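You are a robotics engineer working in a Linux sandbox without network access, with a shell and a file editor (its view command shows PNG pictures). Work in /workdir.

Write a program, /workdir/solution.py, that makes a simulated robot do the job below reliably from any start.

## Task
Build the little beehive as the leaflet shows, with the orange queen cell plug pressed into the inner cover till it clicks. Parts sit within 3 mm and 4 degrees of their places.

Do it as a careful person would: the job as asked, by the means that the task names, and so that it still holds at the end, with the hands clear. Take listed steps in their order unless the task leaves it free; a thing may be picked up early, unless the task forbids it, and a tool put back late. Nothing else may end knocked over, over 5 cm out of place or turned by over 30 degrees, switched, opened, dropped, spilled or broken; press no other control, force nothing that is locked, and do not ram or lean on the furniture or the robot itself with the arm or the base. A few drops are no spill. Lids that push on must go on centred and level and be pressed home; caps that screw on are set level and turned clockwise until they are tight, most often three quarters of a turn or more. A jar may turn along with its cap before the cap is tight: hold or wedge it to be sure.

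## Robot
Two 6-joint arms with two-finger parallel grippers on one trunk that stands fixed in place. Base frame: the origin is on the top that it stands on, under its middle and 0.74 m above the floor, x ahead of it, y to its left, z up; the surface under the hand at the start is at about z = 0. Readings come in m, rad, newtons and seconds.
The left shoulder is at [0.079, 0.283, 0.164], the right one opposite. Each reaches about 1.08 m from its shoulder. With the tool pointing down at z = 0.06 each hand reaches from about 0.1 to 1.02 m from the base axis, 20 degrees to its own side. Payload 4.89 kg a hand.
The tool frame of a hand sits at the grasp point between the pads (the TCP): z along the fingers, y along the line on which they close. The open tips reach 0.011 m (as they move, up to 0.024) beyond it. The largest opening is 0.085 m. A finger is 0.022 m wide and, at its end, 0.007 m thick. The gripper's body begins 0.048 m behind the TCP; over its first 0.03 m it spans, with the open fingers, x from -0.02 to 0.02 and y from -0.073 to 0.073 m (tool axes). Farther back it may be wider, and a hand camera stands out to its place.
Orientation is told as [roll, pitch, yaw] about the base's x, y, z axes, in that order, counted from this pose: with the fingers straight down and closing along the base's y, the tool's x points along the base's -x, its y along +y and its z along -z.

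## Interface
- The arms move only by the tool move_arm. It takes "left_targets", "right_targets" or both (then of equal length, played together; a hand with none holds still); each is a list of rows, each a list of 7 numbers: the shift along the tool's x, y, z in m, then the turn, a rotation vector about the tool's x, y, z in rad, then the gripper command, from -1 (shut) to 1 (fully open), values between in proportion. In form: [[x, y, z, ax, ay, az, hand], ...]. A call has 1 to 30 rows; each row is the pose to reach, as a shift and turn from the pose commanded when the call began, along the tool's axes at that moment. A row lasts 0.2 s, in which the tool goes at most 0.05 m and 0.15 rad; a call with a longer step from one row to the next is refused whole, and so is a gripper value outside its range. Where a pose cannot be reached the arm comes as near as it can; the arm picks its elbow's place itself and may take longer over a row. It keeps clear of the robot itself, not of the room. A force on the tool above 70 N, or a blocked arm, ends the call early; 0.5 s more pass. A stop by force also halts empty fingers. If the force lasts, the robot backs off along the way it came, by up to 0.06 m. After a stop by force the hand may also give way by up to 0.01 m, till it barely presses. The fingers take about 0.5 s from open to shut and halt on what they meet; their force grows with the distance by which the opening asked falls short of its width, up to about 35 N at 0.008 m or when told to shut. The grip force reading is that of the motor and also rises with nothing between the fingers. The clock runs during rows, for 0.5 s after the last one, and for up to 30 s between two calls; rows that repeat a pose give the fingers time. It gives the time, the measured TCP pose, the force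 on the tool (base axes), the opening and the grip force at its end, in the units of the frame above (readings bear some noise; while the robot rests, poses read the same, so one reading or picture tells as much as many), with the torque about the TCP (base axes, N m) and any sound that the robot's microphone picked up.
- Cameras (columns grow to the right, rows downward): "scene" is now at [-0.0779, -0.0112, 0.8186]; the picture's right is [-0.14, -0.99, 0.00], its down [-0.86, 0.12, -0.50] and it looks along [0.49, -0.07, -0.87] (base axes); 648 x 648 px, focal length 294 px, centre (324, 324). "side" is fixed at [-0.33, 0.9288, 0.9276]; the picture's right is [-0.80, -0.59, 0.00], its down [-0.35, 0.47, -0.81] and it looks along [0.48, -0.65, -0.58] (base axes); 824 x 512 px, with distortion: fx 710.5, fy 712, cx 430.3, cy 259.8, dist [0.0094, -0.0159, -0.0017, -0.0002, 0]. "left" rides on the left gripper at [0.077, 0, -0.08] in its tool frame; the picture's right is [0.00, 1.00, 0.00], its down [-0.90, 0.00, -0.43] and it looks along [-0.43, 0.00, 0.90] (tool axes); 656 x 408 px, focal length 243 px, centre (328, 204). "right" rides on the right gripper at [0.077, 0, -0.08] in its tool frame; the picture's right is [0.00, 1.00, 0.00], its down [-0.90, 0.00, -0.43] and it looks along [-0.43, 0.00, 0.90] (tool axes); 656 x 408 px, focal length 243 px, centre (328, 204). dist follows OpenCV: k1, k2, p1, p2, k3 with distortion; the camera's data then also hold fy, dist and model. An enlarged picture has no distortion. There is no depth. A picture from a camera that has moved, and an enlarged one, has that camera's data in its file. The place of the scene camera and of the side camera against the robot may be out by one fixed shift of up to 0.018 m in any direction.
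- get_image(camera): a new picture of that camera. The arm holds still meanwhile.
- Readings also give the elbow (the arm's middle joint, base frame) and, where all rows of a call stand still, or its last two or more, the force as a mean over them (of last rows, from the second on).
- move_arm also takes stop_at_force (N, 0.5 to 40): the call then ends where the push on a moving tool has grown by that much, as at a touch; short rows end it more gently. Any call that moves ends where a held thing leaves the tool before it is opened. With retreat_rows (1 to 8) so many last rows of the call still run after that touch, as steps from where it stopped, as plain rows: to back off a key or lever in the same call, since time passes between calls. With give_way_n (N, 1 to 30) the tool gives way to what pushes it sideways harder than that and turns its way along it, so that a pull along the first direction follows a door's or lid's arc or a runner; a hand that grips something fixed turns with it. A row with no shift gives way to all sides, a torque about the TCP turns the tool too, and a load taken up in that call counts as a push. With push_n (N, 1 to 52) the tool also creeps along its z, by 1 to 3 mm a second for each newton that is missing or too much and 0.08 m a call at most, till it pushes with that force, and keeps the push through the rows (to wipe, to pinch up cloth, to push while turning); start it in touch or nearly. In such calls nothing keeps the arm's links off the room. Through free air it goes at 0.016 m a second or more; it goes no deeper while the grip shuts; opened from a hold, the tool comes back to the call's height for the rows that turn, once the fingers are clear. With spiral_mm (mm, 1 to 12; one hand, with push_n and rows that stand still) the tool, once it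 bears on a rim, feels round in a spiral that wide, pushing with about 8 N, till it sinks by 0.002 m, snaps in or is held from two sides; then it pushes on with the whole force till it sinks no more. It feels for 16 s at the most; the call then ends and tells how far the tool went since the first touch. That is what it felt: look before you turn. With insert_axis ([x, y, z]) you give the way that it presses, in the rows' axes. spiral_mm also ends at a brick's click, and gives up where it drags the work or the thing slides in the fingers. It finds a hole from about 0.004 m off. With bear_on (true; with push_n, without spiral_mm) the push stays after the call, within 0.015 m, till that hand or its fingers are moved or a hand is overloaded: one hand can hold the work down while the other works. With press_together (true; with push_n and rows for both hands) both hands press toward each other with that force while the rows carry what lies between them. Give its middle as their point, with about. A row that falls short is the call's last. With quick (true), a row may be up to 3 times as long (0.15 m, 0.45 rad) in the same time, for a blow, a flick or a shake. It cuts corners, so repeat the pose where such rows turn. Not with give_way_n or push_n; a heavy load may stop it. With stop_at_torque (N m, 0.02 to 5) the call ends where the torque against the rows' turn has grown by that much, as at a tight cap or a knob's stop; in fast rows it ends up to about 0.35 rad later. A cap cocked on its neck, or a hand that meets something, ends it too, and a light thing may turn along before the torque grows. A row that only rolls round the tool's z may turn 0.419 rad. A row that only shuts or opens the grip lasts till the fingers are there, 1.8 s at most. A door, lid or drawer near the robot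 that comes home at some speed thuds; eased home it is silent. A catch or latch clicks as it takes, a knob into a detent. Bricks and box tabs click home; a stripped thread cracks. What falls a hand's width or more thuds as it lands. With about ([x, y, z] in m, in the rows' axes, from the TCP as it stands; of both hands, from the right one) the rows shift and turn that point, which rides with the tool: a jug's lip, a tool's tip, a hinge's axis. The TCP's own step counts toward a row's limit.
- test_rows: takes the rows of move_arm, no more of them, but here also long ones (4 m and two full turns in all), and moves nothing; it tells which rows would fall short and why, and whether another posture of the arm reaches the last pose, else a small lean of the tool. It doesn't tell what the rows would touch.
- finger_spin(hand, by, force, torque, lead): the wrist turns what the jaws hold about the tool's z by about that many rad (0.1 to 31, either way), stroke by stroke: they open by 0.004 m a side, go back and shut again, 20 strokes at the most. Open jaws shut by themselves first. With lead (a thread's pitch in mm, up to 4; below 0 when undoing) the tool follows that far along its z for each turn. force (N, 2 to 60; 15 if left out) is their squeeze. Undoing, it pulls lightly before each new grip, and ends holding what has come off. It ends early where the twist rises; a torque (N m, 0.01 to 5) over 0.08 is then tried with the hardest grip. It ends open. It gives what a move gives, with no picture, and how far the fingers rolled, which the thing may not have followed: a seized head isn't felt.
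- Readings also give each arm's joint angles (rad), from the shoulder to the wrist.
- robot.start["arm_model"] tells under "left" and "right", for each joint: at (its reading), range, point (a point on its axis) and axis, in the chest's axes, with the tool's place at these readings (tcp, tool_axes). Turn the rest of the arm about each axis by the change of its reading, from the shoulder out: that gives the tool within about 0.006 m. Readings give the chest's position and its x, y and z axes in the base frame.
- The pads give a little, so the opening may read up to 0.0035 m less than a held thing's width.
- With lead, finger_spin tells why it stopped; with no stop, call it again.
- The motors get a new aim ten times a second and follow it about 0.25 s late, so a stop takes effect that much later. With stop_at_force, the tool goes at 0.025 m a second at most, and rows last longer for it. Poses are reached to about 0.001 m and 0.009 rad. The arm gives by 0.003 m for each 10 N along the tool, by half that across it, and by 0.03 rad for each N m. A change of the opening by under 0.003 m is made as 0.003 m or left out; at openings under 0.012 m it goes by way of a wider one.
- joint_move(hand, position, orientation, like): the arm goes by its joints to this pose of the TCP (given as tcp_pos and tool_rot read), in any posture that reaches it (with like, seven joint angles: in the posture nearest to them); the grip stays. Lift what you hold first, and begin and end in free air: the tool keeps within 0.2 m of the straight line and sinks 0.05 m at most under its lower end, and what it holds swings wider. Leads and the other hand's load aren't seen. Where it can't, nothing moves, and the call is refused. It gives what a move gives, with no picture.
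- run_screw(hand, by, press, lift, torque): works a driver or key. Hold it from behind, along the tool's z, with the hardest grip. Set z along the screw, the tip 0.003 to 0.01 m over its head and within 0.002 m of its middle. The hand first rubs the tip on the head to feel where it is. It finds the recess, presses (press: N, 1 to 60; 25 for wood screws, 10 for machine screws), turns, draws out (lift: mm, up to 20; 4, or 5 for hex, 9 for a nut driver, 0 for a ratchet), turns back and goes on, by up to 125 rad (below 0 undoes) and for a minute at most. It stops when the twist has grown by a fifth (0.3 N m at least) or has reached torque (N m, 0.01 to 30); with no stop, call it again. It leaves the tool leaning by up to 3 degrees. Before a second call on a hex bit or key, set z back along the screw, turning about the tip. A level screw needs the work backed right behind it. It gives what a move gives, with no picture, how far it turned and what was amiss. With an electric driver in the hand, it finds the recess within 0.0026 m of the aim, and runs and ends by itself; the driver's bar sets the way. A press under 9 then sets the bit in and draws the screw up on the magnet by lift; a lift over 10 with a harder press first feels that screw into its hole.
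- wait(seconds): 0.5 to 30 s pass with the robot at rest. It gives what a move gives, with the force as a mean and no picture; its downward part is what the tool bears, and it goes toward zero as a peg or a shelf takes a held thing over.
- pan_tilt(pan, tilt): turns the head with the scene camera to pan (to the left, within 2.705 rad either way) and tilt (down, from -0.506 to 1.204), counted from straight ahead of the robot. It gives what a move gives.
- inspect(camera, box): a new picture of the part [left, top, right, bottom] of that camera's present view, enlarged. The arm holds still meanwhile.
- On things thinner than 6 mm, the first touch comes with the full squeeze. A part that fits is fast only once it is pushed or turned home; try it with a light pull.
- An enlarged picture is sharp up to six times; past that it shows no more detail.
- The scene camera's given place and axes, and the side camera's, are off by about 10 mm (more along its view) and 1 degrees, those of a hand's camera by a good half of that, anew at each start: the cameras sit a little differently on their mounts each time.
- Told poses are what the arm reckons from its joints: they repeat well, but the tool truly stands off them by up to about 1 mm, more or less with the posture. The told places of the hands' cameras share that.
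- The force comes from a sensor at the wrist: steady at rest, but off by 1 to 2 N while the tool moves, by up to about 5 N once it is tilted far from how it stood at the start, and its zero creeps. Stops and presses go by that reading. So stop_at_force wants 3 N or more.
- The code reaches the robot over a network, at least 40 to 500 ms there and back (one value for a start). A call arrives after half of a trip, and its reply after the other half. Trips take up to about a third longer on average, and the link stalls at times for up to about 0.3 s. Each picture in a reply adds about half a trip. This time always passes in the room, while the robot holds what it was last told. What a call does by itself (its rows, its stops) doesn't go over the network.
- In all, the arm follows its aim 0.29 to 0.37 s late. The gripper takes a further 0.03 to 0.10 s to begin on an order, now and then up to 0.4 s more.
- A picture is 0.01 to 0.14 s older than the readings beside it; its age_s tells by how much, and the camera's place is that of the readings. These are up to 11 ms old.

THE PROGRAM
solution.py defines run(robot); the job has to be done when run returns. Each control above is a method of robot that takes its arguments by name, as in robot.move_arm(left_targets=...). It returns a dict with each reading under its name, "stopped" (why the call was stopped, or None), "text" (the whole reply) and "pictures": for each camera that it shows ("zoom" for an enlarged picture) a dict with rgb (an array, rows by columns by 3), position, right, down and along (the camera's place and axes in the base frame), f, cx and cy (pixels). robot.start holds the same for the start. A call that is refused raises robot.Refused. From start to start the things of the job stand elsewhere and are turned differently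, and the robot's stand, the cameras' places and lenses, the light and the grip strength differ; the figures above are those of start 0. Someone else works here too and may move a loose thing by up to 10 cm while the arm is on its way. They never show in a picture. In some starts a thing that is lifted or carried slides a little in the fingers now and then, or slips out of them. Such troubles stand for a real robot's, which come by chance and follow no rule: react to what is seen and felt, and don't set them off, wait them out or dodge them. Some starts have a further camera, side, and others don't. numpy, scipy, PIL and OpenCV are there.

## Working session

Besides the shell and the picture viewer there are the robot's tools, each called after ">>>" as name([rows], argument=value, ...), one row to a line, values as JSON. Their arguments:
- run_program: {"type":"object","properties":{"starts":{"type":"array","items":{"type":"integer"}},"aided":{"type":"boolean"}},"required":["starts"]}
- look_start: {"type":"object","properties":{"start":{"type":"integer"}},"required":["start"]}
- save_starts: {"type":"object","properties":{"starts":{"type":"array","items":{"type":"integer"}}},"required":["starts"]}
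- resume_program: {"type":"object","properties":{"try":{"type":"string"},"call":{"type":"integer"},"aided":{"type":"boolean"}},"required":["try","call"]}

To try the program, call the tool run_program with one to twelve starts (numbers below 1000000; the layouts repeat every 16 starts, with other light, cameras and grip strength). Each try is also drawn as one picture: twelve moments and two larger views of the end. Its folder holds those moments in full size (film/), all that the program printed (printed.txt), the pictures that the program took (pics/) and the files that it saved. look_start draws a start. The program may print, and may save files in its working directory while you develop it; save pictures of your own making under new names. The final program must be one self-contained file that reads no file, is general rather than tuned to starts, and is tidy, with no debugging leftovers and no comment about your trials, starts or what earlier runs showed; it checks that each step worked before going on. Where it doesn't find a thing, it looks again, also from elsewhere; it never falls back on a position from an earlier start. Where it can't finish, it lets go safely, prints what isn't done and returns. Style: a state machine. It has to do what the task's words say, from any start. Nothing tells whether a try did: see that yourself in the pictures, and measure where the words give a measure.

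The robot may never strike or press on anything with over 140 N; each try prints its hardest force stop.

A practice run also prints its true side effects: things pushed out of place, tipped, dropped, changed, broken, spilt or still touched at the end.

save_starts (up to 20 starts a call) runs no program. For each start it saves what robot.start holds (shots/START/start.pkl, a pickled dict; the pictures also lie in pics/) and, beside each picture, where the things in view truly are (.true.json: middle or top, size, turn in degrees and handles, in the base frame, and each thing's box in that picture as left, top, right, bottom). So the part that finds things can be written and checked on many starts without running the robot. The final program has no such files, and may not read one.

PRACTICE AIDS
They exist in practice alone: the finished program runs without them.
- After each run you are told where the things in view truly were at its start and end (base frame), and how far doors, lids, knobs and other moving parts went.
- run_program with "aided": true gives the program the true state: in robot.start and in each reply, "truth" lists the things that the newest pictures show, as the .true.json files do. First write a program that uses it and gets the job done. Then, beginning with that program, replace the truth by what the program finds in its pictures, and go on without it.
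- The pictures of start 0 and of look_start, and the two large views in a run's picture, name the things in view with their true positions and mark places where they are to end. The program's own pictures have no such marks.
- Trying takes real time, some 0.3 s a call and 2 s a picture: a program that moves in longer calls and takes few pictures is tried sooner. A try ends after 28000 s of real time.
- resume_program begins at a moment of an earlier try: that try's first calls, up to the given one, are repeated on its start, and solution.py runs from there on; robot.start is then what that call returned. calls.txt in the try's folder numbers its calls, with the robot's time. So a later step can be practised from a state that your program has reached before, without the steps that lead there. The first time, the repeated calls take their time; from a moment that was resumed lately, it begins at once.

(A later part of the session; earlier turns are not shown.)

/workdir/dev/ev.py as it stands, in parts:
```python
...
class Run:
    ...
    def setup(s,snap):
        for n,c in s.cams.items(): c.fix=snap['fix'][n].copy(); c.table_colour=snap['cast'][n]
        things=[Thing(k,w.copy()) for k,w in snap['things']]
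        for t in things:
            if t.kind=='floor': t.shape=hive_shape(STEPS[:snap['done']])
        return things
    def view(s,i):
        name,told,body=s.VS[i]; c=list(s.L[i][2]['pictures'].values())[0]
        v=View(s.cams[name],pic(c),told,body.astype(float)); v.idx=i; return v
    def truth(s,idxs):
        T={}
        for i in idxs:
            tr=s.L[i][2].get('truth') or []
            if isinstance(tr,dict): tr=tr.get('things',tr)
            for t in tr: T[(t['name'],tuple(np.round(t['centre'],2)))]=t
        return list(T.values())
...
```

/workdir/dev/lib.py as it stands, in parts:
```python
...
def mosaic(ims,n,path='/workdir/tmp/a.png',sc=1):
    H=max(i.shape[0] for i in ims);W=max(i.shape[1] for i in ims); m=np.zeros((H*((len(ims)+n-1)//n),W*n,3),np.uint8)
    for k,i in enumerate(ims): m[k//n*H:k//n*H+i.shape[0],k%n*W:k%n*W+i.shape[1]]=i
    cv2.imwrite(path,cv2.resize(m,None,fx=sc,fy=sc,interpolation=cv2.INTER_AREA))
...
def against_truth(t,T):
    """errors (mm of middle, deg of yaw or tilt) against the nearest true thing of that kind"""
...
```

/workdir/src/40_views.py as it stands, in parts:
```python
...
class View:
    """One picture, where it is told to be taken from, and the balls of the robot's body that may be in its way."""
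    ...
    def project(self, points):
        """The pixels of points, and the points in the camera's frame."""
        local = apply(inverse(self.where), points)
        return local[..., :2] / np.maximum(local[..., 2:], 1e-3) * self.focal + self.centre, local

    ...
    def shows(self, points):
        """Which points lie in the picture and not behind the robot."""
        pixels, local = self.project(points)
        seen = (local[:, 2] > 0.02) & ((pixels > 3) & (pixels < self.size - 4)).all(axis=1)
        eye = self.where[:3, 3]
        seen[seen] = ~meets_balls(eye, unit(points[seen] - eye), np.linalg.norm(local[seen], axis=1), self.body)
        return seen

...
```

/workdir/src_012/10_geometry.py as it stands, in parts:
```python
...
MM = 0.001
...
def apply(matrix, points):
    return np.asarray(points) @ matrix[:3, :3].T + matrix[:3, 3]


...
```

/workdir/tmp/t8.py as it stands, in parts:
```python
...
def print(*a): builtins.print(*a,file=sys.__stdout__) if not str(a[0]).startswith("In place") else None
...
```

>>> run_program(starts=[188,189,190,191,192,193,194,195,196,197,198,199], aided=true)

```text
start 188: the program ran to its end; ended at 989 s after 536 calls; force stops 0; side effects: none; picture: runs/038_start188/film.png
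truly, at the start (base frame, m): hive floor middle [0.371, -0.127, 0.068], turned -81.0 degrees; blue side board middle [0.146, 0.084, 0.069], turned -53.0 degrees; blue side board middle [0.181, 0.111, 0.069], turned -53.0 degrees; yellow entrance board middle [0.216, 0.137, 0.069], turned -53.0 degrees; white vent board middle [0.251, 0.164, 0.069], turned -53.0 degrees; wax frame middle [0.244, -0.301, 0.058], turned -96.0 degrees; wax frame middle [0.239, -0.347, 0.058], turned -96.0 degrees; wax frame middle [0.234, -0.392, 0.058], turned -96.0 degrees; fondant feeder middle [0.175, -0.566, 0.05], turned 115.0 degrees; inner cover middle [0.429, 0.224, 0.014], turned 93.0 degrees; hive roof middle [0.449, -0.538, 0.034], turned 177.0 degrees; queen cell plug middle [0.053, -0.199, 0.008], turned -95.0 degrees; beehive leaflet middle [0.648, 0.039, 0.133], turned -89.0 degrees; frame rack middle [0.239, -0.347, 0.011], turned -96.0 degrees; hand brush middle [0.69, -0.57, 0.039], turned -82.0 degrees
truly, at the end (base frame, m): hive floor middle [0.371, -0.127, 0.068], turned -81.0 degrees; blue side board middle [0.401, -0.221, 0.075], turned 9.0 degrees; blue side board middle [0.37, -0.03, 0.075], turned 9.0 degrees; yellow entrance board middle [0.319, -0.136, 0.075], turned -81.0 degrees; white vent board middle [0.452, -0.115, 0.075], turned -81.0 degrees; wax frame middle [0.376, -0.066, 0.076], turned -81.0 degrees; wax frame middle [0.382, -0.105, 0.076], turned 99.0 degrees; wax frame middle [0.389, -0.144, 0.076], turned 99.0 degrees; fondant feeder middle [0.394, -0.184, 0.076], turned 99.0 degrees; inner cover middle [0.386, -0.125, 0.144], turned -81.0 degrees; hive roof middle [0.387, -0.126, 0.154], turned -81.0 degrees; queen cell plug middle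 [0.38, -0.086, 0.133], turned 93.0 degrees
Setback: the vent board has slipped out of the left hand
draw_out vent board 1.0
Setback: the entrance board has slipped out of the left hand
draw_out frame 0.9
Setback: the fingers met something on their way to the second wax frame
draw_out frame 1.1
The hive is built.
calls 536 cpu 104

start 189: the program ran to its end; ended at 1071 s after 525 calls; force stops 0; side effects: none; picture: runs/038_start189/film.png
truly, at the start (base frame, m): hive floor middle [0.42, 0.015, 0.068], turned -101.0 degrees; blue side board middle [0.138, 0.259, 0.069], turned -77.0 degrees; blue side board middle [0.181, 0.269, 0.069], turned -77.0 degrees; yellow entrance board middle [0.221, 0.279, 0.069], turned -77.0 degrees; white vent board middle [0.259, 0.287, 0.069], turned -77.0 degrees; wax frame middle [0.201, -0.131, 0.058], turned -83.0 degrees; wax frame middle [0.206, -0.177, 0.058], turned -83.0 degrees; wax frame middle [0.212, -0.223, 0.058], turned -83.0 degrees; fondant feeder middle [0.247, -0.437, 0.05], turned -166.0 degrees; inner cover middle [0.438, 0.288, 0.014], turned -81.0 degrees; hive roof middle [0.438, -0.272, 0.034], turned -78.0 degrees; queen cell plug middle [0.15, -0.301, 0.008], turned -110.0 degrees; hand brush middle [0.69, -0.42, 0.039], turned -82.0 degrees; board rack middle [0.194, 0.272, 0.013], turned -77.0 degrees; cell block middle [0.176, -0.03, 0.017], turned -90.0 degrees; beehive leaflet middle [0.656, 0.279, 0.133], turned -90.0 degrees
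truly, at the end (base frame, m): hive floor middle [0.42, 0.015, 0.068], turned -101.0 degrees; blue side board middle [0.452, 0.108, 0.075], turned -11.0 degrees; blue side board middle [0.416, -0.082, 0.075], turned -11.0 degrees; yellow entrance board middle [0.369, 0.025, 0.075], turned -101.0 degrees; white vent board middle [0.5, 0.001, 0.075], turned -101.0 degrees; wax frame middle [0.431, -0.007, 0.076], turned -101.0 degrees; wax frame middle [0.439, 0.032, 0.076], turned -100.0 degrees; wax frame middle [0.446, 0.071, 0.076], turned -101.0 degrees; fondant feeder middle [0.423, -0.047, 0.076], turned 79.0 degrees; inner cover middle [0.435, 0.012, 0.144], turned -101.0 degrees; hive roof middle [0.435, 0.013, 0.154], turned 79.0 degrees; queen cell plug middle [0.442, 0.052, 0.133], turned 98.0 degrees
draw_out vent board 0.9
Setback: the entrance board has slipped out of the left hand
draw_out frame 0.6
Setback: the plug has slipped out of the right hand
The hive is built.
calls 525 cpu 132

start 190: the program ran to its end; ended at 731 s after 427 calls; force stops 0; side effects: none; picture: runs/038_start190/film.png
truly, at the start (base frame, m): hive floor middle [0.45, -0.002, 0.068], turned -162.0 degrees; blue side board middle [0.122, 0.156, 0.069], turned -110.0 degrees; blue side board middle [0.164, 0.141, 0.069], turned -110.0 degrees; yellow entrance board middle [0.205, 0.126, 0.069], turned -110.0 degrees; white vent board middle [0.246, 0.111, 0.069], turned -110.0 degrees; wax frame middle [0.323, -0.201, 0.058], turned -106.0 degrees; wax frame middle [0.31, -0.245, 0.058], turned -106.0 degrees; wax frame middle [0.298, -0.289, 0.058], turned -106.0 degrees; fondant feeder middle [0.279, -0.493, 0.05], turned -12.0 degrees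; inner cover middle [0.479, 0.279, 0.014], turned -86.0 degrees; hive roof middle [0.549, -0.323, 0.034], turned -109.0 degrees; queen cell plug middle [0.149, -0.2, 0.008], turned -173.0 degrees; beehive leaflet middle [0.721, 0.271, 0.133], turned -91.0 degrees; frame rack middle [0.31, -0.245, 0.011], turned -106.0 degrees; hand brush middle [0.74, -0.42, 0.039], turned -82.0 degrees
truly, at the end (base frame, m): hive floor middle [0.45, -0.002, 0.068], turned -162.0 degrees; blue side board middle [0.362, -0.046, 0.075], turned -72.0 degrees; blue side board middle [0.547, 0.013, 0.075], turned -72.0 degrees; yellow entrance board middle [0.435, 0.047, 0.075], turned 18.0 degrees; white vent board middle [0.475, -0.081, 0.075], turned 18.0 degrees; wax frame middle [0.475, -0.011, 0.076], turned 18.0 degrees; wax frame middle [0.512, 0.001, 0.076], turned 18.0 degrees; wax frame middle [0.437, -0.023, 0.076], turned 18.0 degrees; fondant feeder middle [0.398, -0.035, 0.076], turned -163.0 degrees; inner cover middle [0.454, -0.016, 0.144], turned -162.0 degrees; hive roof middle [0.455, -0.017, 0.154], turned -163.0 degrees; queen cell plug middle [0.493, -0.004, 0.133], turned 104.0 degrees
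Setback: the vent board has slipped out of the left hand
draw_out vent board 0.5
draw_out side board 0.5
Setback: the cover has slipped out of the left hand
The hive is built.
calls 427 cpu 102

start 191: the program ran to its end; ended at 948 s after 441 calls; force stops 0; side effects: none; picture: runs/038_start191/film.png
truly, at the start (base frame, m): hive floor middle [0.457, -0.106, 0.068], turned 104.0 degrees; blue side board middle [0.187, 0.16, 0.069], turned -74.0 degrees; blue side board middle [0.229, 0.173, 0.069], turned -74.0 degrees; yellow entrance board middle [0.272, 0.185, 0.069], turned -74.0 degrees; white vent board middle [0.314, 0.198, 0.069], turned -74.0 degrees; wax frame middle [0.305, -0.314, 0.058], turned -98.0 degrees; wax frame middle [0.298, -0.36, 0.058], turned -98.0 degrees; wax frame middle [0.292, -0.405, 0.058], turned -98.0 degrees; fondant feeder middle [0.204, -0.57, 0.05], turned 61.0 degrees; inner cover middle [0.485, 0.247, 0.014], turned 96.0 degrees; hive roof middle [0.533, -0.494, 0.034], turned -176.0 degrees; queen cell plug middle [0.119, -0.201, 0.008], turned -101.0 degrees; beehive leaflet middle [0.725, 0.162, 0.133], turned -90.0 degrees; frame rack middle [0.298, -0.36, 0.011], turned -98.0 degrees; cell block middle [0.226, -0.13, 0.017], turned -90.0 degrees
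truly, at the end (base frame, m): hive floor middle [0.457, -0.106, 0.068], turned 104.0 degrees; blue side board middle [0.42, -0.016, 0.075], turned 14.0 degrees; blue side board middle [0.465, -0.204, 0.075], turned 14.0 degrees; yellow entrance board middle [0.507, -0.094, 0.075], turned -76.0 degrees; white vent board middle [0.377, -0.126, 0.075], turned -76.0 degrees; wax frame middle [0.457, -0.168, 0.076], turned -76.0 degrees; wax frame middle [0.446, -0.13, 0.076], turned -76.0 degrees; wax frame middle [0.437, -0.091, 0.076], turned -76.0 degrees; fondant feeder middle [0.428, -0.052, 0.076], turned 104.0 degrees; inner cover middle [0.442, -0.11, 0.144], turned 104.0 degrees; hive roof middle [0.443, -0.11, 0.154], turned -77.0 degrees; queen cell plug middle [0.452, -0.149, 0.133], turned 134.0 degrees
draw_out cover 2.5
Setback: the plug has slipped out of the right hand
Setback: the roof has slipped out of the right hand
draw_out roof 3.3
The hive is built.
calls 441 cpu 76

start 192: the program ran to its end; ended at 1235 s after 653 calls; force stops 0; side effects: none; picture: runs/038_start192/film.png
truly, at the start (base frame, m): hive floor middle [0.403, 0.01, 0.068], turned 85.0 degrees; blue side board middle [0.204, 0.277, 0.069], turned -104.0 degrees; blue side board middle [0.247, 0.266, 0.069], turned -104.0 degrees; yellow entrance board middle [0.289, 0.256, 0.069], turned -104.0 degrees; white vent board middle [0.332, 0.245, 0.069], turned -104.0 degrees; wax frame middle [0.172, -0.138, 0.058], turned -111.0 degrees; wax frame middle [0.156, -0.181, 0.058], turned -111.0 degrees; wax frame middle [0.139, -0.224, 0.058], turned -111.0 degrees; fondant feeder middle [0.264, -0.376, 0.05], turned -128.0 degrees; inner cover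 middle [0.502, 0.266, 0.014], turned -91.0 degrees; hive roof middle [0.528, -0.237, 0.034], turned -174.0 degrees; queen cell plug middle [0.559, -0.102, 0.008], turned -126.0 degrees; beehive leaflet middle [0.708, 0.29, 0.133], turned -89.0 degrees; board rack middle [0.268, 0.261, 0.013], turned -104.0 degrees
truly, at the end (base frame, m): hive floor middle [0.403, 0.01, 0.068], turned 85.0 degrees; blue side board middle [0.395, 0.108, 0.075], turned -4.0 degrees; blue side board middle [0.381, -0.087, 0.075], turned 175.0 degrees; yellow entrance board middle [0.455, 0.006, 0.075], turned 86.0 degrees; white vent board middle [0.321, 0.016, 0.075], turned -94.0 degrees; wax frame middle [0.384, -0.05, 0.076], turned 85.0 degrees; wax frame middle [0.387, -0.01, 0.076], turned -95.0 degrees; wax frame middle [0.39, 0.03, 0.076], turned -95.0 degrees; fondant feeder middle [0.394, 0.071, 0.076], turned -95.0 degrees; inner cover middle [0.388, 0.01, 0.144], turned 86.0 degrees; hive roof middle [0.389, 0.011, 0.154], turned -95.0 degrees; queen cell plug middle [0.385, -0.03, 0.133], turned -26.0 degrees
Setback: the vent board has slipped out of the left hand
Setback: the side board has slipped out of the left hand
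draw_out side board 0.9
Setback: the entrance board has slipped out of the left hand
Setback: the frame is not where it was
draw_out cover 2.2
The hive is built.
calls 653 cpu 238

start 193: the program ran to its end; ended at 946 s after 565 calls; force stops 0; side effects: none; picture: runs/038_start193/film.png
truly, at the start (base frame, m): hive floor middle [0.418, 0.192, 0.068], turned -106.0 degrees; blue side board middle [0.233, 0.495, 0.069], turned -100.0 degrees; blue side board middle [0.276, 0.487, 0.069], turned -100.0 degrees; yellow entrance board middle [0.319, 0.479, 0.069], turned -100.0 degrees; white vent board middle [0.362, 0.471, 0.069], turned -100.0 degrees; wax frame middle [0.176, 0.022, 0.058], turned -82.0 degrees; wax frame middle [0.183, -0.023, 0.058], turned -82.0 degrees; wax frame middle [0.189, -0.069, 0.058], turned -82.0 degrees; fondant feeder middle [0.395, -0.224, 0.05], turned 29.0 degrees; inner cover middle [0.495, 0.456, 0.014], turned -89.0 degrees; hive roof middle [0.567, -0.122, 0.034], turned 84.0 degrees; queen cell plug middle [0.111, 0.175, 0.008], turned -99.0 degrees; beehive leaflet middle [0.707, 0.495, 0.133], turned -85.0 degrees; board rack middle [0.298, 0.483, 0.013], turned -100.0 degrees; cell block middle [0.226, 0.17, 0.017], turned -90.0 degrees; frame rack middle [0.183, -0.023, 0.011], turned -82.0 degrees
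truly, at the end (base frame, m): hive floor middle [0.418, 0.192, 0.068], turned -106.0 degrees; blue side board middle [0.406, 0.094, 0.075], turned -16.0 degrees; blue side board middle [0.459, 0.281, 0.075], turned 164.0 degrees; yellow entrance board middle [0.367, 0.207, 0.075], turned -106.0 degrees; white vent board middle [0.497, 0.17, 0.075], turned -106.0 degrees; wax frame middle [0.437, 0.209, 0.076], turned -106.0 degrees; wax frame middle [0.448, 0.247, 0.076], turned -106.0 degrees; wax frame middle [0.426, 0.17, 0.076], turned -106.0 degrees; fondant feeder middle [0.415, 0.131, 0.076], turned 74.0 degrees; inner cover middle [0.433, 0.189, 0.144], turned -106.0 degrees; hive roof middle [0.431, 0.188, 0.154], turned 74.0 degrees; queen cell plug middle [0.444, 0.228, 0.133], turned -11.0 degrees
Setback: the side board has slipped out of the left hand
draw_out side board 1.1
Setback: the fingers met something on their way to the third wax frame
draw_out frame 0.8
Setback: the plug has slipped out of the left hand
The hive is built.
calls 565 cpu 114

start 194: the program ran to its end; ended at 871 s after 485 calls; force stops 0; side effects: none; picture: runs/038_start194/film.png
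truly, at the start (base frame, m): hive floor middle [0.389, 0.011, 0.068], turned -84.0 degrees; blue side board middle [0.213, 0.293, 0.069], turned -92.0 degrees; blue side board middle [0.257, 0.291, 0.069], turned -92.0 degrees; yellow entrance board middle [0.301, 0.289, 0.069], turned -92.0 degrees; white vent board middle [0.345, 0.287, 0.069], turned -92.0 degrees; wax frame middle [0.214, -0.199, 0.058], turned -96.0 degrees; wax frame middle [0.208, -0.244, 0.058], turned -96.0 degrees; wax frame middle [0.203, -0.29, 0.058], turned -96.0 degrees; fondant feeder middle [0.197, -0.42, 0.05], turned 167.0 degrees; inner cover middle [0.494, 0.328, 0.014], turned -97.0 degrees; hive roof middle [0.536, -0.285, 0.034], turned -109.0 degrees; queen cell plug middle [0.223, 0.108, 0.008], turned 127.0 degrees; beehive leaflet middle [0.701, 0.299, 0.133], turned -90.0 degrees; board rack middle [0.279, 0.29, 0.013], turned -92.0 degrees; cell block middle [0.226, -0.03, 0.017], turned -90.0 degrees
truly, at the end (base frame, m): hive floor middle [0.389, 0.011, 0.068], turned -84.0 degrees; blue side board middle [0.414, -0.083, 0.075], turned 6.0 degrees; blue side board middle [0.394, 0.109, 0.075], turned -174.0 degrees; yellow entrance board middle [0.337, 0.006, 0.075], turned 96.0 degrees; white vent board middle [0.471, 0.02, 0.075], turned 96.0 degrees; wax frame middle [0.399, 0.073, 0.076], turned -84.0 degrees; wax frame middle [0.402, 0.033, 0.076], turned 96.0 degrees; wax frame middle [0.407, -0.007, 0.076], turned 96.0 degrees; fondant feeder middle [0.411, -0.047, 0.076], turned 96.0 degrees; inner cover middle [0.404, 0.013, 0.144], turned -84.0 degrees; hive roof middle [0.405, 0.012, 0.154], turned -85.0 degrees; queen cell plug middle [0.4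, 0.053, 0.133], turned 54.0 degrees
Setback: the vent board has slipped out of the left hand
draw_out side board 0.4
draw_out frame 0.7
Setback: the frame has slipped out of the left hand
The hive is built.
calls 485 cpu 111

start 195: the program ran to its end; ended at 916 s after 539 calls; force stops 0; side effects: none; picture: runs/038_start195/film.png
truly, at the start (base frame, m): hive floor middle [0.425, -0.006, 0.068], turned -90.0 degrees; blue side board middle [0.175, 0.299, 0.069], turned -108.0 degrees; blue side board middle [0.216, 0.286, 0.069], turned -108.0 degrees; yellow entrance board middle [0.258, 0.272, 0.069], turned -108.0 degrees; white vent board middle [0.3, 0.258, 0.069], turned -108.0 degrees; wax frame middle [0.239, -0.201, 0.058], turned -110.0 degrees; wax frame middle [0.223, -0.245, 0.058], turned -110.0 degrees; wax frame middle [0.207, -0.288, 0.058], turned -110.0 degrees; fondant feeder middle [0.401, -0.334, 0.05], turned 20.0 degrees; inner cover middle [0.464, 0.293, 0.014], turned 73.0 degrees; hive roof middle [0.586, -0.287, 0.034], turned -89.0 degrees; queen cell plug middle [0.251, 0.038, 0.008], turned -68.0 degrees; beehive leaflet middle [0.702, 0.285, 0.133], turned -89.0 degrees; cell block middle [0.226, -0.03, 0.017], turned -90.0 degrees
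truly, at the end (base frame, m): hive floor middle [0.426, -0.006, 0.068], turned -90.0 degrees; blue side board middle [0.441, -0.103, 0.075], turned 0.0 degrees; blue side board middle [0.442, 0.091, 0.075], turned 179.0 degrees; yellow entrance board middle [0.374, -0.006, 0.075], turned 90.0 degrees; white vent board middle [0.507, -0.006, 0.075], turned 89.0 degrees; wax frame middle [0.441, 0.053, 0.076], turned -90.0 degrees; wax frame middle [0.441, 0.014, 0.076], turned -90.0 degrees; wax frame middle [0.441, -0.026, 0.076], turned 90.0 degrees; fondant feeder middle [0.44, -0.067, 0.076], turned 90.0 degrees; inner cover middle [0.442, -0.007, 0.144], turned -90.0 degrees; hive roof middle [0.442, -0.007, 0.154], turned 90.0 degrees; queen cell plug middle [0.442, 0.033, 0.133], turned 30.0 degrees
draw_out vent board 0.1
Setback: the entrance board has slipped out of the left hand
draw_out entrance board 1.3
Setback: the frame has slipped out of the right hand
Setback: the feeder has slipped out of the right hand
Setback: the plug has slipped out of the left hand
The hive is built.
calls 539 cpu 102

start 196: the program ran to its end; ended at 863 s after 458 calls; force stops 0; side effects: none; picture: runs/038_start196/film.png
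truly, at the start (base frame, m): hive floor middle [0.406, 0.01, 0.068], turned -85.0 degrees; blue side board middle [0.148, 0.231, 0.069], turned -75.0 degrees; blue side board middle [0.19, 0.243, 0.069], turned -75.0 degrees; yellow entrance board middle [0.226, 0.253, 0.069], turned -75.0 degrees; white vent board middle [0.267, 0.265, 0.069], turned -75.0 degrees; wax frame middle [0.311, -0.166, 0.058], turned -113.0 degrees; wax frame middle [0.294, -0.209, 0.058], turned -113.0 degrees; wax frame middle [0.276, -0.251, 0.058], turned -113.0 degrees; fondant feeder middle [0.285, -0.445, 0.05], turned -167.0 degrees; inner cover middle [0.412, 0.324, 0.014], turned -82.0 degrees; hive roof middle [0.569, -0.273, 0.034], turned -101.0 degrees; queen cell plug middle [0.189, 0.083, 0.008], turned -149.0 degrees; board rack middle [0.204, 0.246, 0.013], turned -75.0 degrees; hand brush middle [0.74, -0.42, 0.039], turned -82.0 degrees; cell block middle [0.226, -0.03, 0.017], turned -90.0 degrees; beehive leaflet middle [0.71, 0.346, 0.133], turned -94.0 degrees
truly, at the end (base frame, m): hive floor middle [0.406, 0.01, 0.068], turned -85.0 degrees; blue side board middle [0.412, 0.108, 0.075], turned 5.0 degrees; blue side board middle [0.429, -0.086, 0.075], turned 5.0 degrees; yellow entrance board middle [0.354, 0.006, 0.075], turned -85.0 degrees; white vent board middle [0.488, 0.018, 0.075], turned -85.0 degrees; wax frame middle [0.423, -0.007, 0.076], turned -85.0 degrees; wax frame middle [0.415, 0.071, 0.076], turned -85.0 degrees; wax frame middle [0.419, 0.031, 0.076], turned -85.0 degrees; fondant feeder middle [0.427, -0.048, 0.076], turned -85.0 degrees; inner cover middle [0.421, 0.011, 0.144], turned -85.0 degrees; hive roof middle [0.422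, 0.011, 0.154], turned -85.0 degrees; queen cell plug middle [0.417, 0.051, 0.133], turned 13.0 degrees
Setback: the entrance board has slipped out of the left hand
draw_out frame 1.5
Setback: the feeder has slipped out of the right hand
Setback: the fingers met something on their way to the fondant feeder
draw_out feeder 2.2
The hive is built.
calls 458 cpu 137

start 197: the program ran to its end; ended at 927 s after 466 calls; force stops 0; side effects: none; picture: runs/038_start197/film.png
truly, at the start (base frame, m): hive floor middle [0.401, 0.017, 0.068], turned 97.0 degrees; blue side board middle [0.167, 0.237, 0.069], turned -67.0 degrees; blue side board middle [0.2, 0.251, 0.069], turned -67.0 degrees; yellow entrance board middle [0.241, 0.268, 0.069], turned -67.0 degrees; white vent board middle [0.281, 0.286, 0.069], turned -67.0 degrees; wax frame middle [0.213, -0.191, 0.058], turned -86.0 degrees; wax frame middle [0.216, -0.237, 0.058], turned -86.0 degrees; wax frame middle [0.219, -0.283, 0.058], turned -86.0 degrees; fondant feeder middle [0.349, -0.402, 0.05], turned -64.0 degrees; inner cover middle [0.455, 0.283, 0.014], turned -103.0 degrees; hive roof middle [0.554, -0.281, 0.034], turned -79.0 degrees; queen cell plug middle [0.117, 0.059, 0.008], turned 30.0 degrees; beehive leaflet middle [0.706, 0.251, 0.133], turned -91.0 degrees; cell block middle [0.226, -0.03, 0.017], turned -90.0 degrees; board rack middle [0.221, 0.26, 0.013], turned -67.0 degrees
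truly, at the end (base frame, m): hive floor middle [0.401, 0.017, 0.068], turned 97.0 degrees; blue side board middle [0.374, 0.111, 0.075], turned 7.0 degrees; blue side board middle [0.397, -0.082, 0.075], turned 7.0 degrees; yellow entrance board middle [0.453, 0.023, 0.075], turned -84.0 degrees; white vent board middle [0.319, 0.007, 0.075], turned -83.0 degrees; wax frame middle [0.389, -0.005, 0.076], turned -84.0 degrees; wax frame middle [0.393, -0.045, 0.076], turned -84.0 degrees; wax frame middle [0.384, 0.034, 0.076], turned -84.0 degrees; fondant feeder middle [0.379, 0.075, 0.076], turned -83.0 degrees; inner cover middle [0.387, 0.015, 0.144], turned 97.0 degrees; hive roof middle [0.387, 0.014, 0.154], turned 96.0 degrees; queen cell plug middle [0.391, -0.025, 0.133], turned -73.0 degrees
Setback: the vent board has slipped out of the left hand
draw_out vent board 1.5
Setback: the feeder has slipped out of the right hand
draw_out cover 1.4
draw_out roof 3.1
The hive is built.
calls 466 cpu 87

start 198: the program ran to its end; ended at 719 s after 456 calls; force stops 0; side effects: none; picture: runs/038_start198/film.png
truly, at the start (base frame, m): hive floor middle [0.444, -0.094, 0.068], turned 114.0 degrees; blue side board middle [0.203, 0.198, 0.069], turned -92.0 degrees; blue side board middle [0.247, 0.197, 0.069], turned -92.0 degrees; yellow entrance board middle [0.291, 0.195, 0.069], turned -92.0 degrees; white vent board middle [0.335, 0.193, 0.069], turned -92.0 degrees; wax frame middle [0.284, -0.282, 0.058], turned -84.0 degrees; wax frame middle [0.289, -0.328, 0.058], turned -84.0 degrees; wax frame middle [0.293, -0.374, 0.058], turned -84.0 degrees; fondant feeder middle [0.314, -0.519, 0.05], turned 61.0 degrees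; inner cover middle [0.487, 0.229, 0.014], turned -97.0 degrees; hive roof middle [0.553, -0.492, 0.034], turned -97.0 degrees; queen cell plug middle [0.165, -0.253, 0.008], turned -111.0 degrees; beehive leaflet middle [0.703, 0.174, 0.133], turned -91.0 degrees; frame rack middle [0.289, -0.328, 0.011], turned -84.0 degrees; cell block middle [0.226, -0.13, 0.017], turned -90.0 degrees; board rack middle [0.269, 0.196, 0.013], turned -92.0 degrees
truly, at the end (base frame, m): hive floor middle [0.444, -0.094, 0.068], turned 114.0 degrees; blue side board middle [0.391, -0.012, 0.075], turned 25.0 degrees; blue side board middle [0.47, -0.189, 0.075], turned 25.0 degrees; yellow entrance board middle [0.491, -0.072, 0.075], turned -66.0 degrees; white vent board middle [0.369, -0.129, 0.075], turned -66.0 degrees; wax frame middle [0.456, -0.155, 0.076], turned -65.0 degrees; wax frame middle [0.438, -0.119, 0.076], turned -65.0 degrees; wax frame middle [0.423, -0.083, 0.076], turned -65.0 degrees; fondant feeder middle [0.405, -0.046, 0.076], turned 115.0 degrees; inner cover middle [0.431, -0.101, 0.144], turned 114.0 degrees; hive roof middle [0.432, -0.101, 0.154], turned 115.0 degrees; queen cell plug middle [0.448, -0.138, 0.133], turned 113.0 degrees
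Setback: the vent board has slipped out of the left hand
draw_out frame 0.9
draw_out feeder 1.6
Setback: the plug has slipped out of the right hand
The hive is built.
calls 456 cpu 82

start 199: the program ran to its end; ended at 779 s after 472 calls; force stops 0; side effects: none; picture: runs/038_start199/film.png
truly, at the start (base frame, m): hive floor middle [0.438, -0.132, 0.068], turned -92.0 degrees; blue side board middle [0.193, 0.096, 0.069], turned -91.0 degrees; blue side board middle [0.237, 0.096, 0.069], turned -91.0 degrees; yellow entrance board middle [0.281, 0.095, 0.069], turned -91.0 degrees; white vent board middle [0.325, 0.094, 0.069], turned -91.0 degrees; wax frame middle [0.308, -0.312, 0.058], turned -117.0 degrees; wax frame middle [0.287, -0.353, 0.058], turned -117.0 degrees; wax frame middle [0.267, -0.394, 0.058], turned -117.0 degrees; fondant feeder middle [0.178, -0.535, 0.05], turned -18.0 degrees; inner cover middle [0.468, 0.191, 0.014], turned -91.0 degrees; hive roof middle [0.49, -0.468, 0.034], turned 87.0 degrees; queen cell plug middle [0.229, -0.209, 0.008], turned 157.0 degrees; beehive leaflet middle [0.693, 0.216, 0.133], turned -92.0 degrees; hand brush middle [0.74, -0.52, 0.039], turned -82.0 degrees; board rack middle [0.259, 0.095, 0.013], turned -91.0 degrees; frame rack middle [0.287, -0.353, 0.011], turned -117.0 degrees
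truly, at the end (base frame, m): hive floor middle [0.438, -0.132, 0.068], turned -92.0 degrees; blue side board middle [0.448, -0.229, 0.075], turned 178.0 degrees; blue side board middle [0.457, -0.035, 0.075], turned -2.0 degrees; yellow entrance board middle [0.386, -0.13, 0.075], turned -92.0 degrees; white vent board middle [0.52, -0.134, 0.075], turned -92.0 degrees; wax frame middle [0.455, -0.072, 0.076], turned -91.0 degrees; wax frame middle [0.453, -0.111, 0.076], turned -92.0 degrees; wax frame middle [0.452, -0.151, 0.076], turned -92.0 degrees; fondant feeder middle [0.45, -0.193, 0.076], turned 88.0 degrees; inner cover middle [0.453, -0.133, 0.144], turned -91.0 degrees; hive roof middle [0.452, -0.132, 0.154], turned -92.0 degrees; queen cell plug middle [0.454, -0.093, 0.133], turned 43.0 degrees
Setback: the side board has slipped out of the left hand
draw_out frame 0.3
draw_out feeder 1.4
Setback: the roof has slipped out of the right hand
The hive is built.
calls 472 cpu 90
```

```bash
cd /workdir; export OMP_NUM_THREADS=1; cp -r src backup/src_038; for s in 188 192 193 196; do echo == $s; python dev/ev.py runs/038_start$s tr | sed 's/has slipped out of the//g' | cut -c1-900; done
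```

```text
== 188

[0] get_bearings:1(25.2s) choose:59<vent board left cost 0.5 flaw 0.0 w 8> reach:59 grasp:65 lift:69 carry:70<!! the vent board  left hand> recover:72(3.0s) choose:82<vent board right cost -18.8 flaw 0.9 w 8> reach:82 grasp:90 draw_out:94 lift:96 carry:97 align:98 lower:103 release:105 check:107
[3] choose:163 choose:163<entrance board left cost 0.5 flaw 0.3 w 8> reach:163(5.1s) grasp:170 lift:174<!! the entrance board  left hand> recover:176(2.3s) choose:187<entrance board left cost 0.2 flaw 0.0 w 8> reach:187 grasp:194 lift:198 carry:199 align:200 lower:205 release:207 check:209
[4] choose:213 choose:213<frame right cost 0.8 flaw 0.5 w 22> reach:213 grasp:220 lift:224 carry:225 align:226 lower:231 release:233 check:235 choose:239<frame right cost -19.3 flaw 0.2 w 22> reach:239 grasp:244 draw_out:248 lift:250 carry:251 align:252 lower:257 release:259 check:261
[5] choose:265 choose:265<frame right cost 0.8 flaw 0.3 w 22> reach:265 grasp:270 lift:274 carry:275 align:276 carry:280 align:283 carry:287 offer:287(5.9s) take_over:295<frame left cost 4.3 flaw 1.0 w 16> reach:295 grasp:301 carry:307 offer:307 take_over:315<frame right cost 1.0 flaw 0.0 w 22> reach:315 grasp:321 carry:327 align:330 lower:335 release:337 check:339 choose:343(2.3s)<frame right cost -16.3 flaw 0.0 w 22> reach:343 grasp:348<!! the fingers met something on their way to the second wax frame> recover:352 choose:363(2.4s)<frame right cost -15.5 flaw 0.0 w 22> reach:363 grasp:371 draw_out:375 lift:377 carry:378 align:379 lower:384 release:386 check:388
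== 192

[0] get_bearings:1(25.1s) choose:58<vent board left cost 0.2 flaw 0.0 w 8> reach:58 grasp:65 lift:69 carry:70<!! the vent board  left hand> recover:72(59.8s) choose:127<vent board right cost 5.3 flaw 4.9 w 8> reach:127 grasp:135 lift:139 carry:140 align:141 lower:146 release:148 check:150
[2] choose:180 choose:180<side board left cost 0.6 flaw 0.3 w 8> reach:180 grasp:186 lift:190 carry:191<!! the side board  left hand> recover:193(9.5s) choose:203<side board left cost 5.5 flaw 5.2 w 8> reach:203 grasp:209 lift:213 carry:214 align:215 align:220 lower:225 release:227 check:229 choose:233<side board left cost -19.8 flaw 0.0 w 8> reach:233 grasp:238 draw_out:242 lift:244 carry:245 align:246 lower:251 release:253 check:255
[3] choose:259 choose:259<entrance board left cost 0.2 flaw 0.0 w 8> reach:259 choose:266<entrance board left cost 0.2 flaw 0.0 w 8> reach:266 grasp:271 lift:275<!! the entrance board  left hand> recover:277(13.9s) choose:295<entrance board left cost 0.3 flaw 0.0 w 8> reach:295 grasp:303 lift:307 carry:308 align:311 lower:316 release:318 check:320
[4] choose:324 choose:324(8.4s)<frame right cost 15.4 flaw 2.9 w 12> reach:324(3.2s)<!! the frame is not where it was> recover:330(4.0s) choose:341(10.5s)<frame right cost 8.2 flaw 4.5 w 16> reach:341 choose:347(12.5s)<frame right cost 7.4 flaw 2.9 w 12> reach:347 grasp:354 lift:358 carry:359 offer:359(2.2s) take_over:369<frame left cost 0.4 flaw 0.2 w 22> reach:369 grasp:374 carry:380 align:383 lower:388 release:390 check:392
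[5] choose:396 choose:396(9.8s)<frame right cost 12.4 flaw 1.0 w 16> reach:396(3.4s) choose:404(6.6s)<frame right cost 8.0 flaw 4.6 w 16> reach:404 grasp:410 lift:414 carry:415 offer:415(1.7s) take_over:425<frame left cost 0.4 flaw 0.0 w 22> reach:425 grasp:432 carry:438 align:441 lower:446 release:452 check:454
[6] choose:458 choose:458(3.3s)<frame right cost 8.5 flaw 4.6 w 16> reach:458 choose:465(4.6s)<frame right cost 9.0 flaw 5.2 w 16> reach:465 grasp:473 lift:477 carry:478 offer:478 take_over:486<frame left cost 0.4 flaw 0.0 w 22> reach:486 grasp:491 carry:497 align:501 lower:506 release:508 check:510
[8] choose:539 choose:539<cover left cost 0.3 flaw 0.0 w 22> reach:539 grasp:546 lift:550 carry:551 align:554 lower:559 release:560 check:562 choose:566<cover left cost -19.8 flaw 0.0 w 22> reach:566 grasp:572 draw_out:576 lift:578 carry:579 align:580 lower:585 release:586 check:588
== 193

[1] choose:86 choose:86<side board left cost 0.8 flaw 0.4 w 8> reach:86 choose:94<side board left cost 3.9 flaw 3.6 w 8> reach:94 grasp:99 lift:103 carry:104<!! the side board  left hand> recover:106(8.5s) choose:117<side board left cost 3.1 flaw 1.9 w 8> reach:117 grasp:124 lift:128 carry:129 align:131 lower:136 release:138 check:140(3.0s)
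[2] choose:144 choose:144(2.1s)<side board left cost 8.4 flaw 5.1 w 8> reach:144 grasp:150 lift:154 carry:155 offer:155 take_over:164<side board right cost 0.5 flaw 0.0 w 8> reach:164 grasp:171 carry:177 align:183 lower:188 release:190 check:192 choose:196<side board left cost -19.8 flaw 0.0 w 8> reach:196 grasp:204 draw_out:208 lift:210 carry:211 align:212 lower:217 release:219 check:221
[6] choose:309 choose:309<frame right cost 0.5 flaw 0.0 w 22> reach:309 grasp:315 lift:319 carry:320 align:321 lower:326 release:328 check:330 choose:334<frame left cost -16.6 flaw 0.0 w 22> reach:334 grasp:340<!! the fingers met something on their way to the third wax frame> recover:344(1.8s) choose:355(2.6s)<frame right cost -15.8 flaw 0.0 w 22> reach:355 grasp:362 draw_out:366 lift:368 carry:369 align:370 lower:375 release:377 check:379
[9] choose:431 choose:431<plug left cost 1.6 flaw 0.6 w 22> reach:431 grasp:439 lift:443 carry:444<!! the plug  left hand> recover:446 choose:459<plug left cost 1.4 flaw 0.6 w 22> reach:459 grasp:466 lift:470 carry:471 align:473 carry:477 offer:477(3.1s) take_over:486(2.6s)<plug right cost 8.6 flaw 5.5 w 12> reach:486 grasp:491 carry:497 offer:497 take_over:505<plug left cost 0.1 flaw 0.0 w 22> reach:505 grasp:512 carry:518 align:521 lower:526 release:527 check:529 choose:533
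== 196

[3] choose:139 choose:139<entrance board left cost 0.3 flaw 0.0 w 8> reach:139 grasp:147 lift:151 carry:152<!! the entrance board  left hand> recover:154(2.6s)
[4] choose:164<entrance board left cost 0.3 flaw 0.0 w 8> choose:164<frame right cost 0.5 flaw 0.2 w 22> reach:164 grasp:170 lift:174 carry:175 align:176 lower:181 release:183 check:185 choose:189(26.2s)<frame left cost -11.5 flaw 0.2 w 22> reach:189 grasp:195 draw_out:199 lift:201 carry:202 align:203 lower:208 release:210 check:212
[7] choose:266 choose:266<feeder right cost 0.8 flaw 0.3 w 22> reach:266 grasp:271 lift:275 carry:276<!! the feeder  right hand> recover:278(3.1s) choose:288(5.1s)<feeder right cost 4.4 flaw 1.0 w 30> reach:288(3.5s) choose:295<feeder right cost 2.2 flaw 1.1 w 22> reach:295 grasp:301 lift:305 carry:306 align:307 lower:312 release:314 check:316 choose:320<feeder right cost -16.7 flaw 0.0 w 22> reach:320 grasp:325<!! the fingers met something on their way to the fondant feeder> recover:329(1.6s) choose:339(2.3s)<feeder right cost -16.3 flaw 0.0 w 22> reach:339 grasp:347 draw_out:351 lift:353 carry:354 align:355 lower:360 release:362 check:364
```

```bash
cd /workdir; export OMP_NUM_THREADS=1; cat > tmp/q32.py <<'E'
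exec(open('/workdir/dev/ev.py').read().split("if __name__")[0])
ims=[]
for p in sorted(glob.glob('runs/038_*'))+['runs/037_start18%d'%k for k in (4,5,6,7)]:
    r=Run(p); e=[e for e in r.EV if e['name']=='_take_stock'][0]; A=r.setup(e['after']); L=[t for t in A if t.kind=='leaflet']
    if not L: print(p,'no leaflet'); continue
    C=apply(L[0].where,np.array([(-210,56,263),(210,56,263),(210,-96,0),(-210,-96,0)])*MM)
    best=None
    for i in r.VS:
        if i>400: continue
        name,told,body=r.VS[i]; c=list(r.L[i][2]['pictures'].values())[0]
        class F: pass
        v=View(r.cams[name],dict(c,rgb=np.zeros((648,648,3) if name=='scene' else (408,656,3),np.uint8)),told,body.astype(float))
        G=np.array([C[0]+(C[1]-C[0])*a+(C[3]-C[0])*b for a in np.linspace(0,1,6) for b in np.linspace(0,1,5)])
        s=v.shows(G).mean(); px,loc=v.project(C)
        if loc[:,2].min()<0.05: continue
        q=s**6*cv2.contourArea(np.float32(px))**0.5
        if best is None or q>best[0]: best=(q,i)
    v=r.view(best[1]); px=v.project(C)[0]
    H=cv2.getPerspectiveTransform(np.float32(px),np.float32([(0,0),(420,0),(420,303),(0,303)]))
    ims.append(cv2.warpPerspective(v.rgb,H,(420,303),flags=cv2.INTER_CUBIC)[:,:,::-1].copy())
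mosaic(ims,4)
E
python tmp/q32.py
```

```text
runs/038_start189 no leaflet
runs/038_start190 no leaflet
runs/038_start193 no leaflet
```

View /workdir/tmp/a.png

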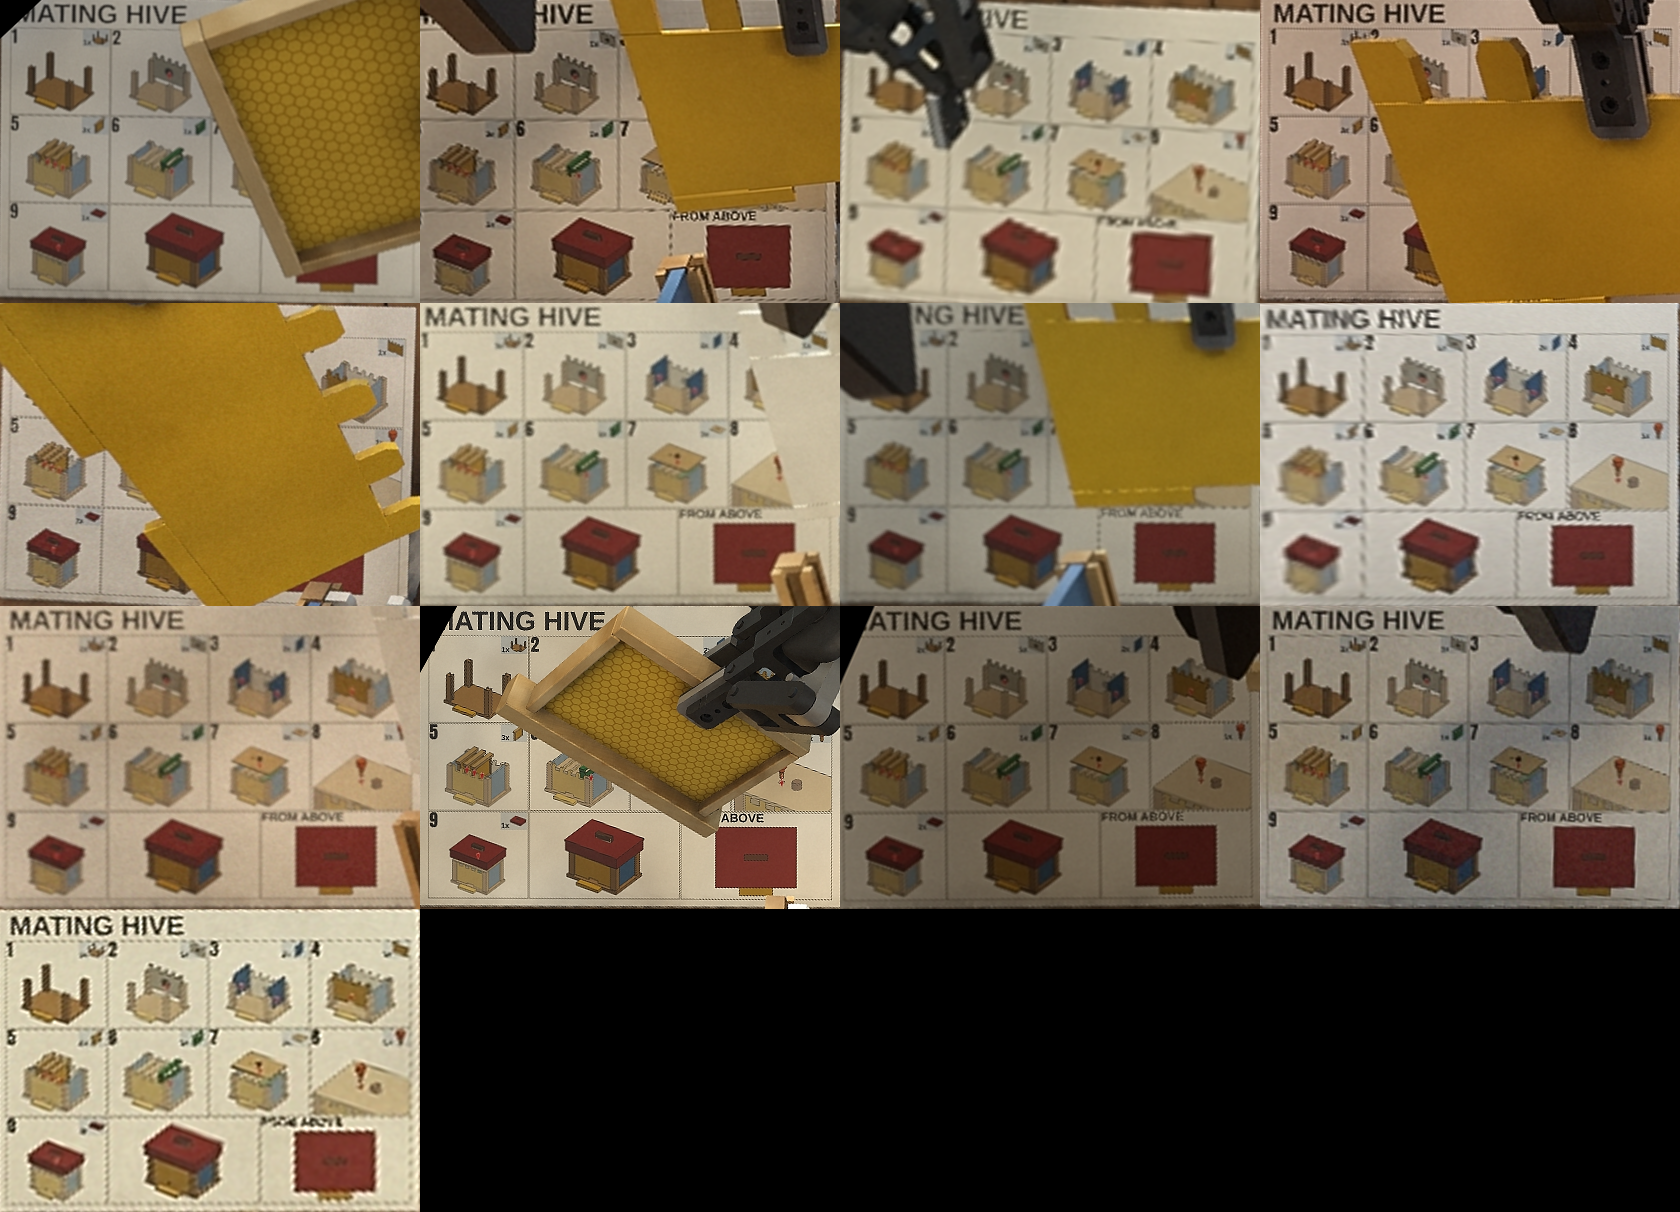

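```bash
cd /workdir; export OMP_NUM_THREADS=1; cat src/50_room.py | sed -n 1,75p; cat > tmp/q33.py <<'E'
exec(open('/workdir/dev/ev.py').read().split("if __name__")[0])
for p in sorted(glob.glob('runs/03[78]_*')):
    r=Run(p); S=[e for e in r.EV if e['name']=='_take_stock']; out=''
    T=r.truth(S[0]['views'])
    for e in S:
        L=[t for t in r.setup(e['after']) if t.kind=='leaflet']
        out+=' -' if not L else ' %.0f'%np.linalg.norm(against_truth(L[0],T)[:3]) if against_truth(L[0],T) is not None else ' ?'
    print(p[5:],out,'| first:',any(k=='leaflet' for k,w in S[0]['before']['things']))
E
python tmp/q33.py
```

```text
# ---------------------------------------------------------------- free space, and routes through it

LINK_PADDING = (0.0, 0.027, 0.014, 0.012, 0.01, 0.0)
BACK_WALL, RAIL_TOP, OVER_ALL_PARTS = 0.82, 0.48, 0.17


def solid_balls(hand, joints, opening):
    """The balls of each link, grown to what the link really pushes aside."""
    return [balls + (0, 0, 0, padding) for balls, padding in zip(body_balls(hand, joints, opening), LINK_PADDING)]


def whole_arm(hand, joints, opening):
    return np.concatenate(solid_balls(hand, joints, opening), axis=1).reshape(-1, 4)


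def surface_balls(shape, where):
    """Balls without a radius that stand for the surface of a shape."""
    corners = np.vstack([piece.corners[::1 + len(piece.corners) // 16] for piece in shape.pieces])
    points = np.vstack([corners, shape.edge_points[:80], shape.face_points[:50]])
    return np.c_[apply(where, points), np.zeros(len(points))]


class Room:
    """The things on the table and the walls round it. While some are not found, all below `level` counts as taken."""

    def __init__(self):
        self.things = []
        self.level = 0.0
        self.side_walls = (-0.5, 0.5)
        self.least_pan = dict.fromkeys(SIDES, JOINT_LOW[0])

    def all_but(self, *left_out):
        return [thing for thing in self.things if thing not in left_out]

    def gaps(self, balls, skip=(), far=0.045):
        """How far each of some balls stays from the things; wide gaps are told as `far`."""
        flat, things = balls.reshape(-1, 4), self.all_but(*skip)
        gaps = np.full(len(flat), far)
        low = np.flatnonzero(flat[:, 2] - flat[:, 3] < max([thing.corners[:, 2].max() for thing in things], default=0) + far)
        for thing in things:
            near = low[np.linalg.norm(flat[low, :3] - thing.middle, axis=1) - flat[low, 3] < thing.shape.radius + far]
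            if len(near):
                gaps[near] = np.minimum(gaps[near], thing.shape.gaps(apply(inverse(thing.where), flat[near, :3]), flat[near, 3], far))
        return gaps.reshape(balls.shape[:-1])

    def _wall_gap(self, balls):
        x, y, z, radius = np.moveaxis(balls, -1, 0)
        sideways = np.minimum(y - self.side_walls[0], self.side_walls[1] - y) + np.interp(x, (0.1, 0.3), (0.08, 0))
        return (np.minimum(BACK_WALL - x, np.maximum(sideways, np.minimum(z - RAIL_TOP, 0.65 - x))) - radius).min(axis=-1)

    def slack(self, hand, joints, opening, load=None, skip=(), other=None):
        """The room to spare for a batch of joints, in four columns.

        They tell it for the upper arm, for the rest of the arm, for the hand and its load (balls in the
        tool's frame) among the things, and toward the balls of the other arm.
        """
        joints = np.atleast_2d(joints)
        base, upper, fore, wrist, flange, gripper = solid_balls(hand, joints, opening)
        carried = np.zeros((len(joints), 0, 4)) if load is None else balls_at(links(hand, joints)[-1], load)
        moving = np.concatenate([upper, fore, wrist, flange, gripper, carried], axis=1)
        if other is None:
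            other = rod(*[(BASE_X, -SIDES[hand] * BASE_Y, z) for z in (0, SHOULDER_Z)], 0.09)
        elbow, palm = upper.shape[1], moving.shape[1] - gripper.shape[1] - carried.shape[1]
        gaps = self.gaps(moving, skip)
        gaps[:, elbow:] = np.minimum(gaps, moving[..., 2] - moving[..., 3] - self.level)[:, elbow:]
        padded = np.concatenate([gripper, carried + (0, 0, 0, 0.015)], axis=1)
        rest = [gaps[:, elbow:palm].min(axis=1) - 0.008, self._wall_gap(moving[:, elbow:]), wrist_reach(joints) - 0.06,
                gap_between(np.concatenate([flange, padded], axis=1), np.concatenate([base, upper], axis=1)) - 0.002,
                gap_between(padded[:, padded[0, :, 3] != 0.042], fore) - 0.004, gap_between(moving, MAST) - 0.008]
        return np.c_[np.minimum(gaps[:, :elbow].min(axis=1) - 0.002, 0.1 * (joints[:, 0] - self.least_pan[hand])),
                     np.min(rest, axis=0), gaps[:, palm:].min(axis=1), gap_between(moving, other)]

    def route(self, hand, start, goal, opening, margin, random, load=None, skip=(), other=None):
037_start176  7 9 9 9 9 10 10 10 9 9 | first: True
037_start177  - 3 3 4 | first: True
037_start178  7 10 9 9 10 | first: True
037_start179  13 | first: True
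037_start180  5 7 8 8 | first: True
037_start181  5 8 7 8 | first: True
037_start182  2 4 4 4 4 | first: True
037_start183  5 4 4 4 | first: True
037_start184  2 5 5 5 | first: True
037_start185  1 4 3 4 4 | first: True
037_start186  2 3 3 3 3 3 | first: True
037_start187  4 4 4 3 | first: True
038_start188  2 3 3 4 | first: True
038_start189  - 11 9 | first: True
038_start190  - 11 12 | first: True
038_start191  16 16 16 | first: True
038_start192  10 8 8 8 8 8 8 8 6 2 2 | first: True
038_start193  - 25 23 23 | first: True
038_start194  3 3 3 | first: True
038_start195  5 1 1 1 1 | first: True
038_start196  3 3 4 4 4 | first: True
038_start197  3 1 1 1 | first: True
038_start198  2 3 3 | first: True
038_start199  2 3 3 | first: True
```

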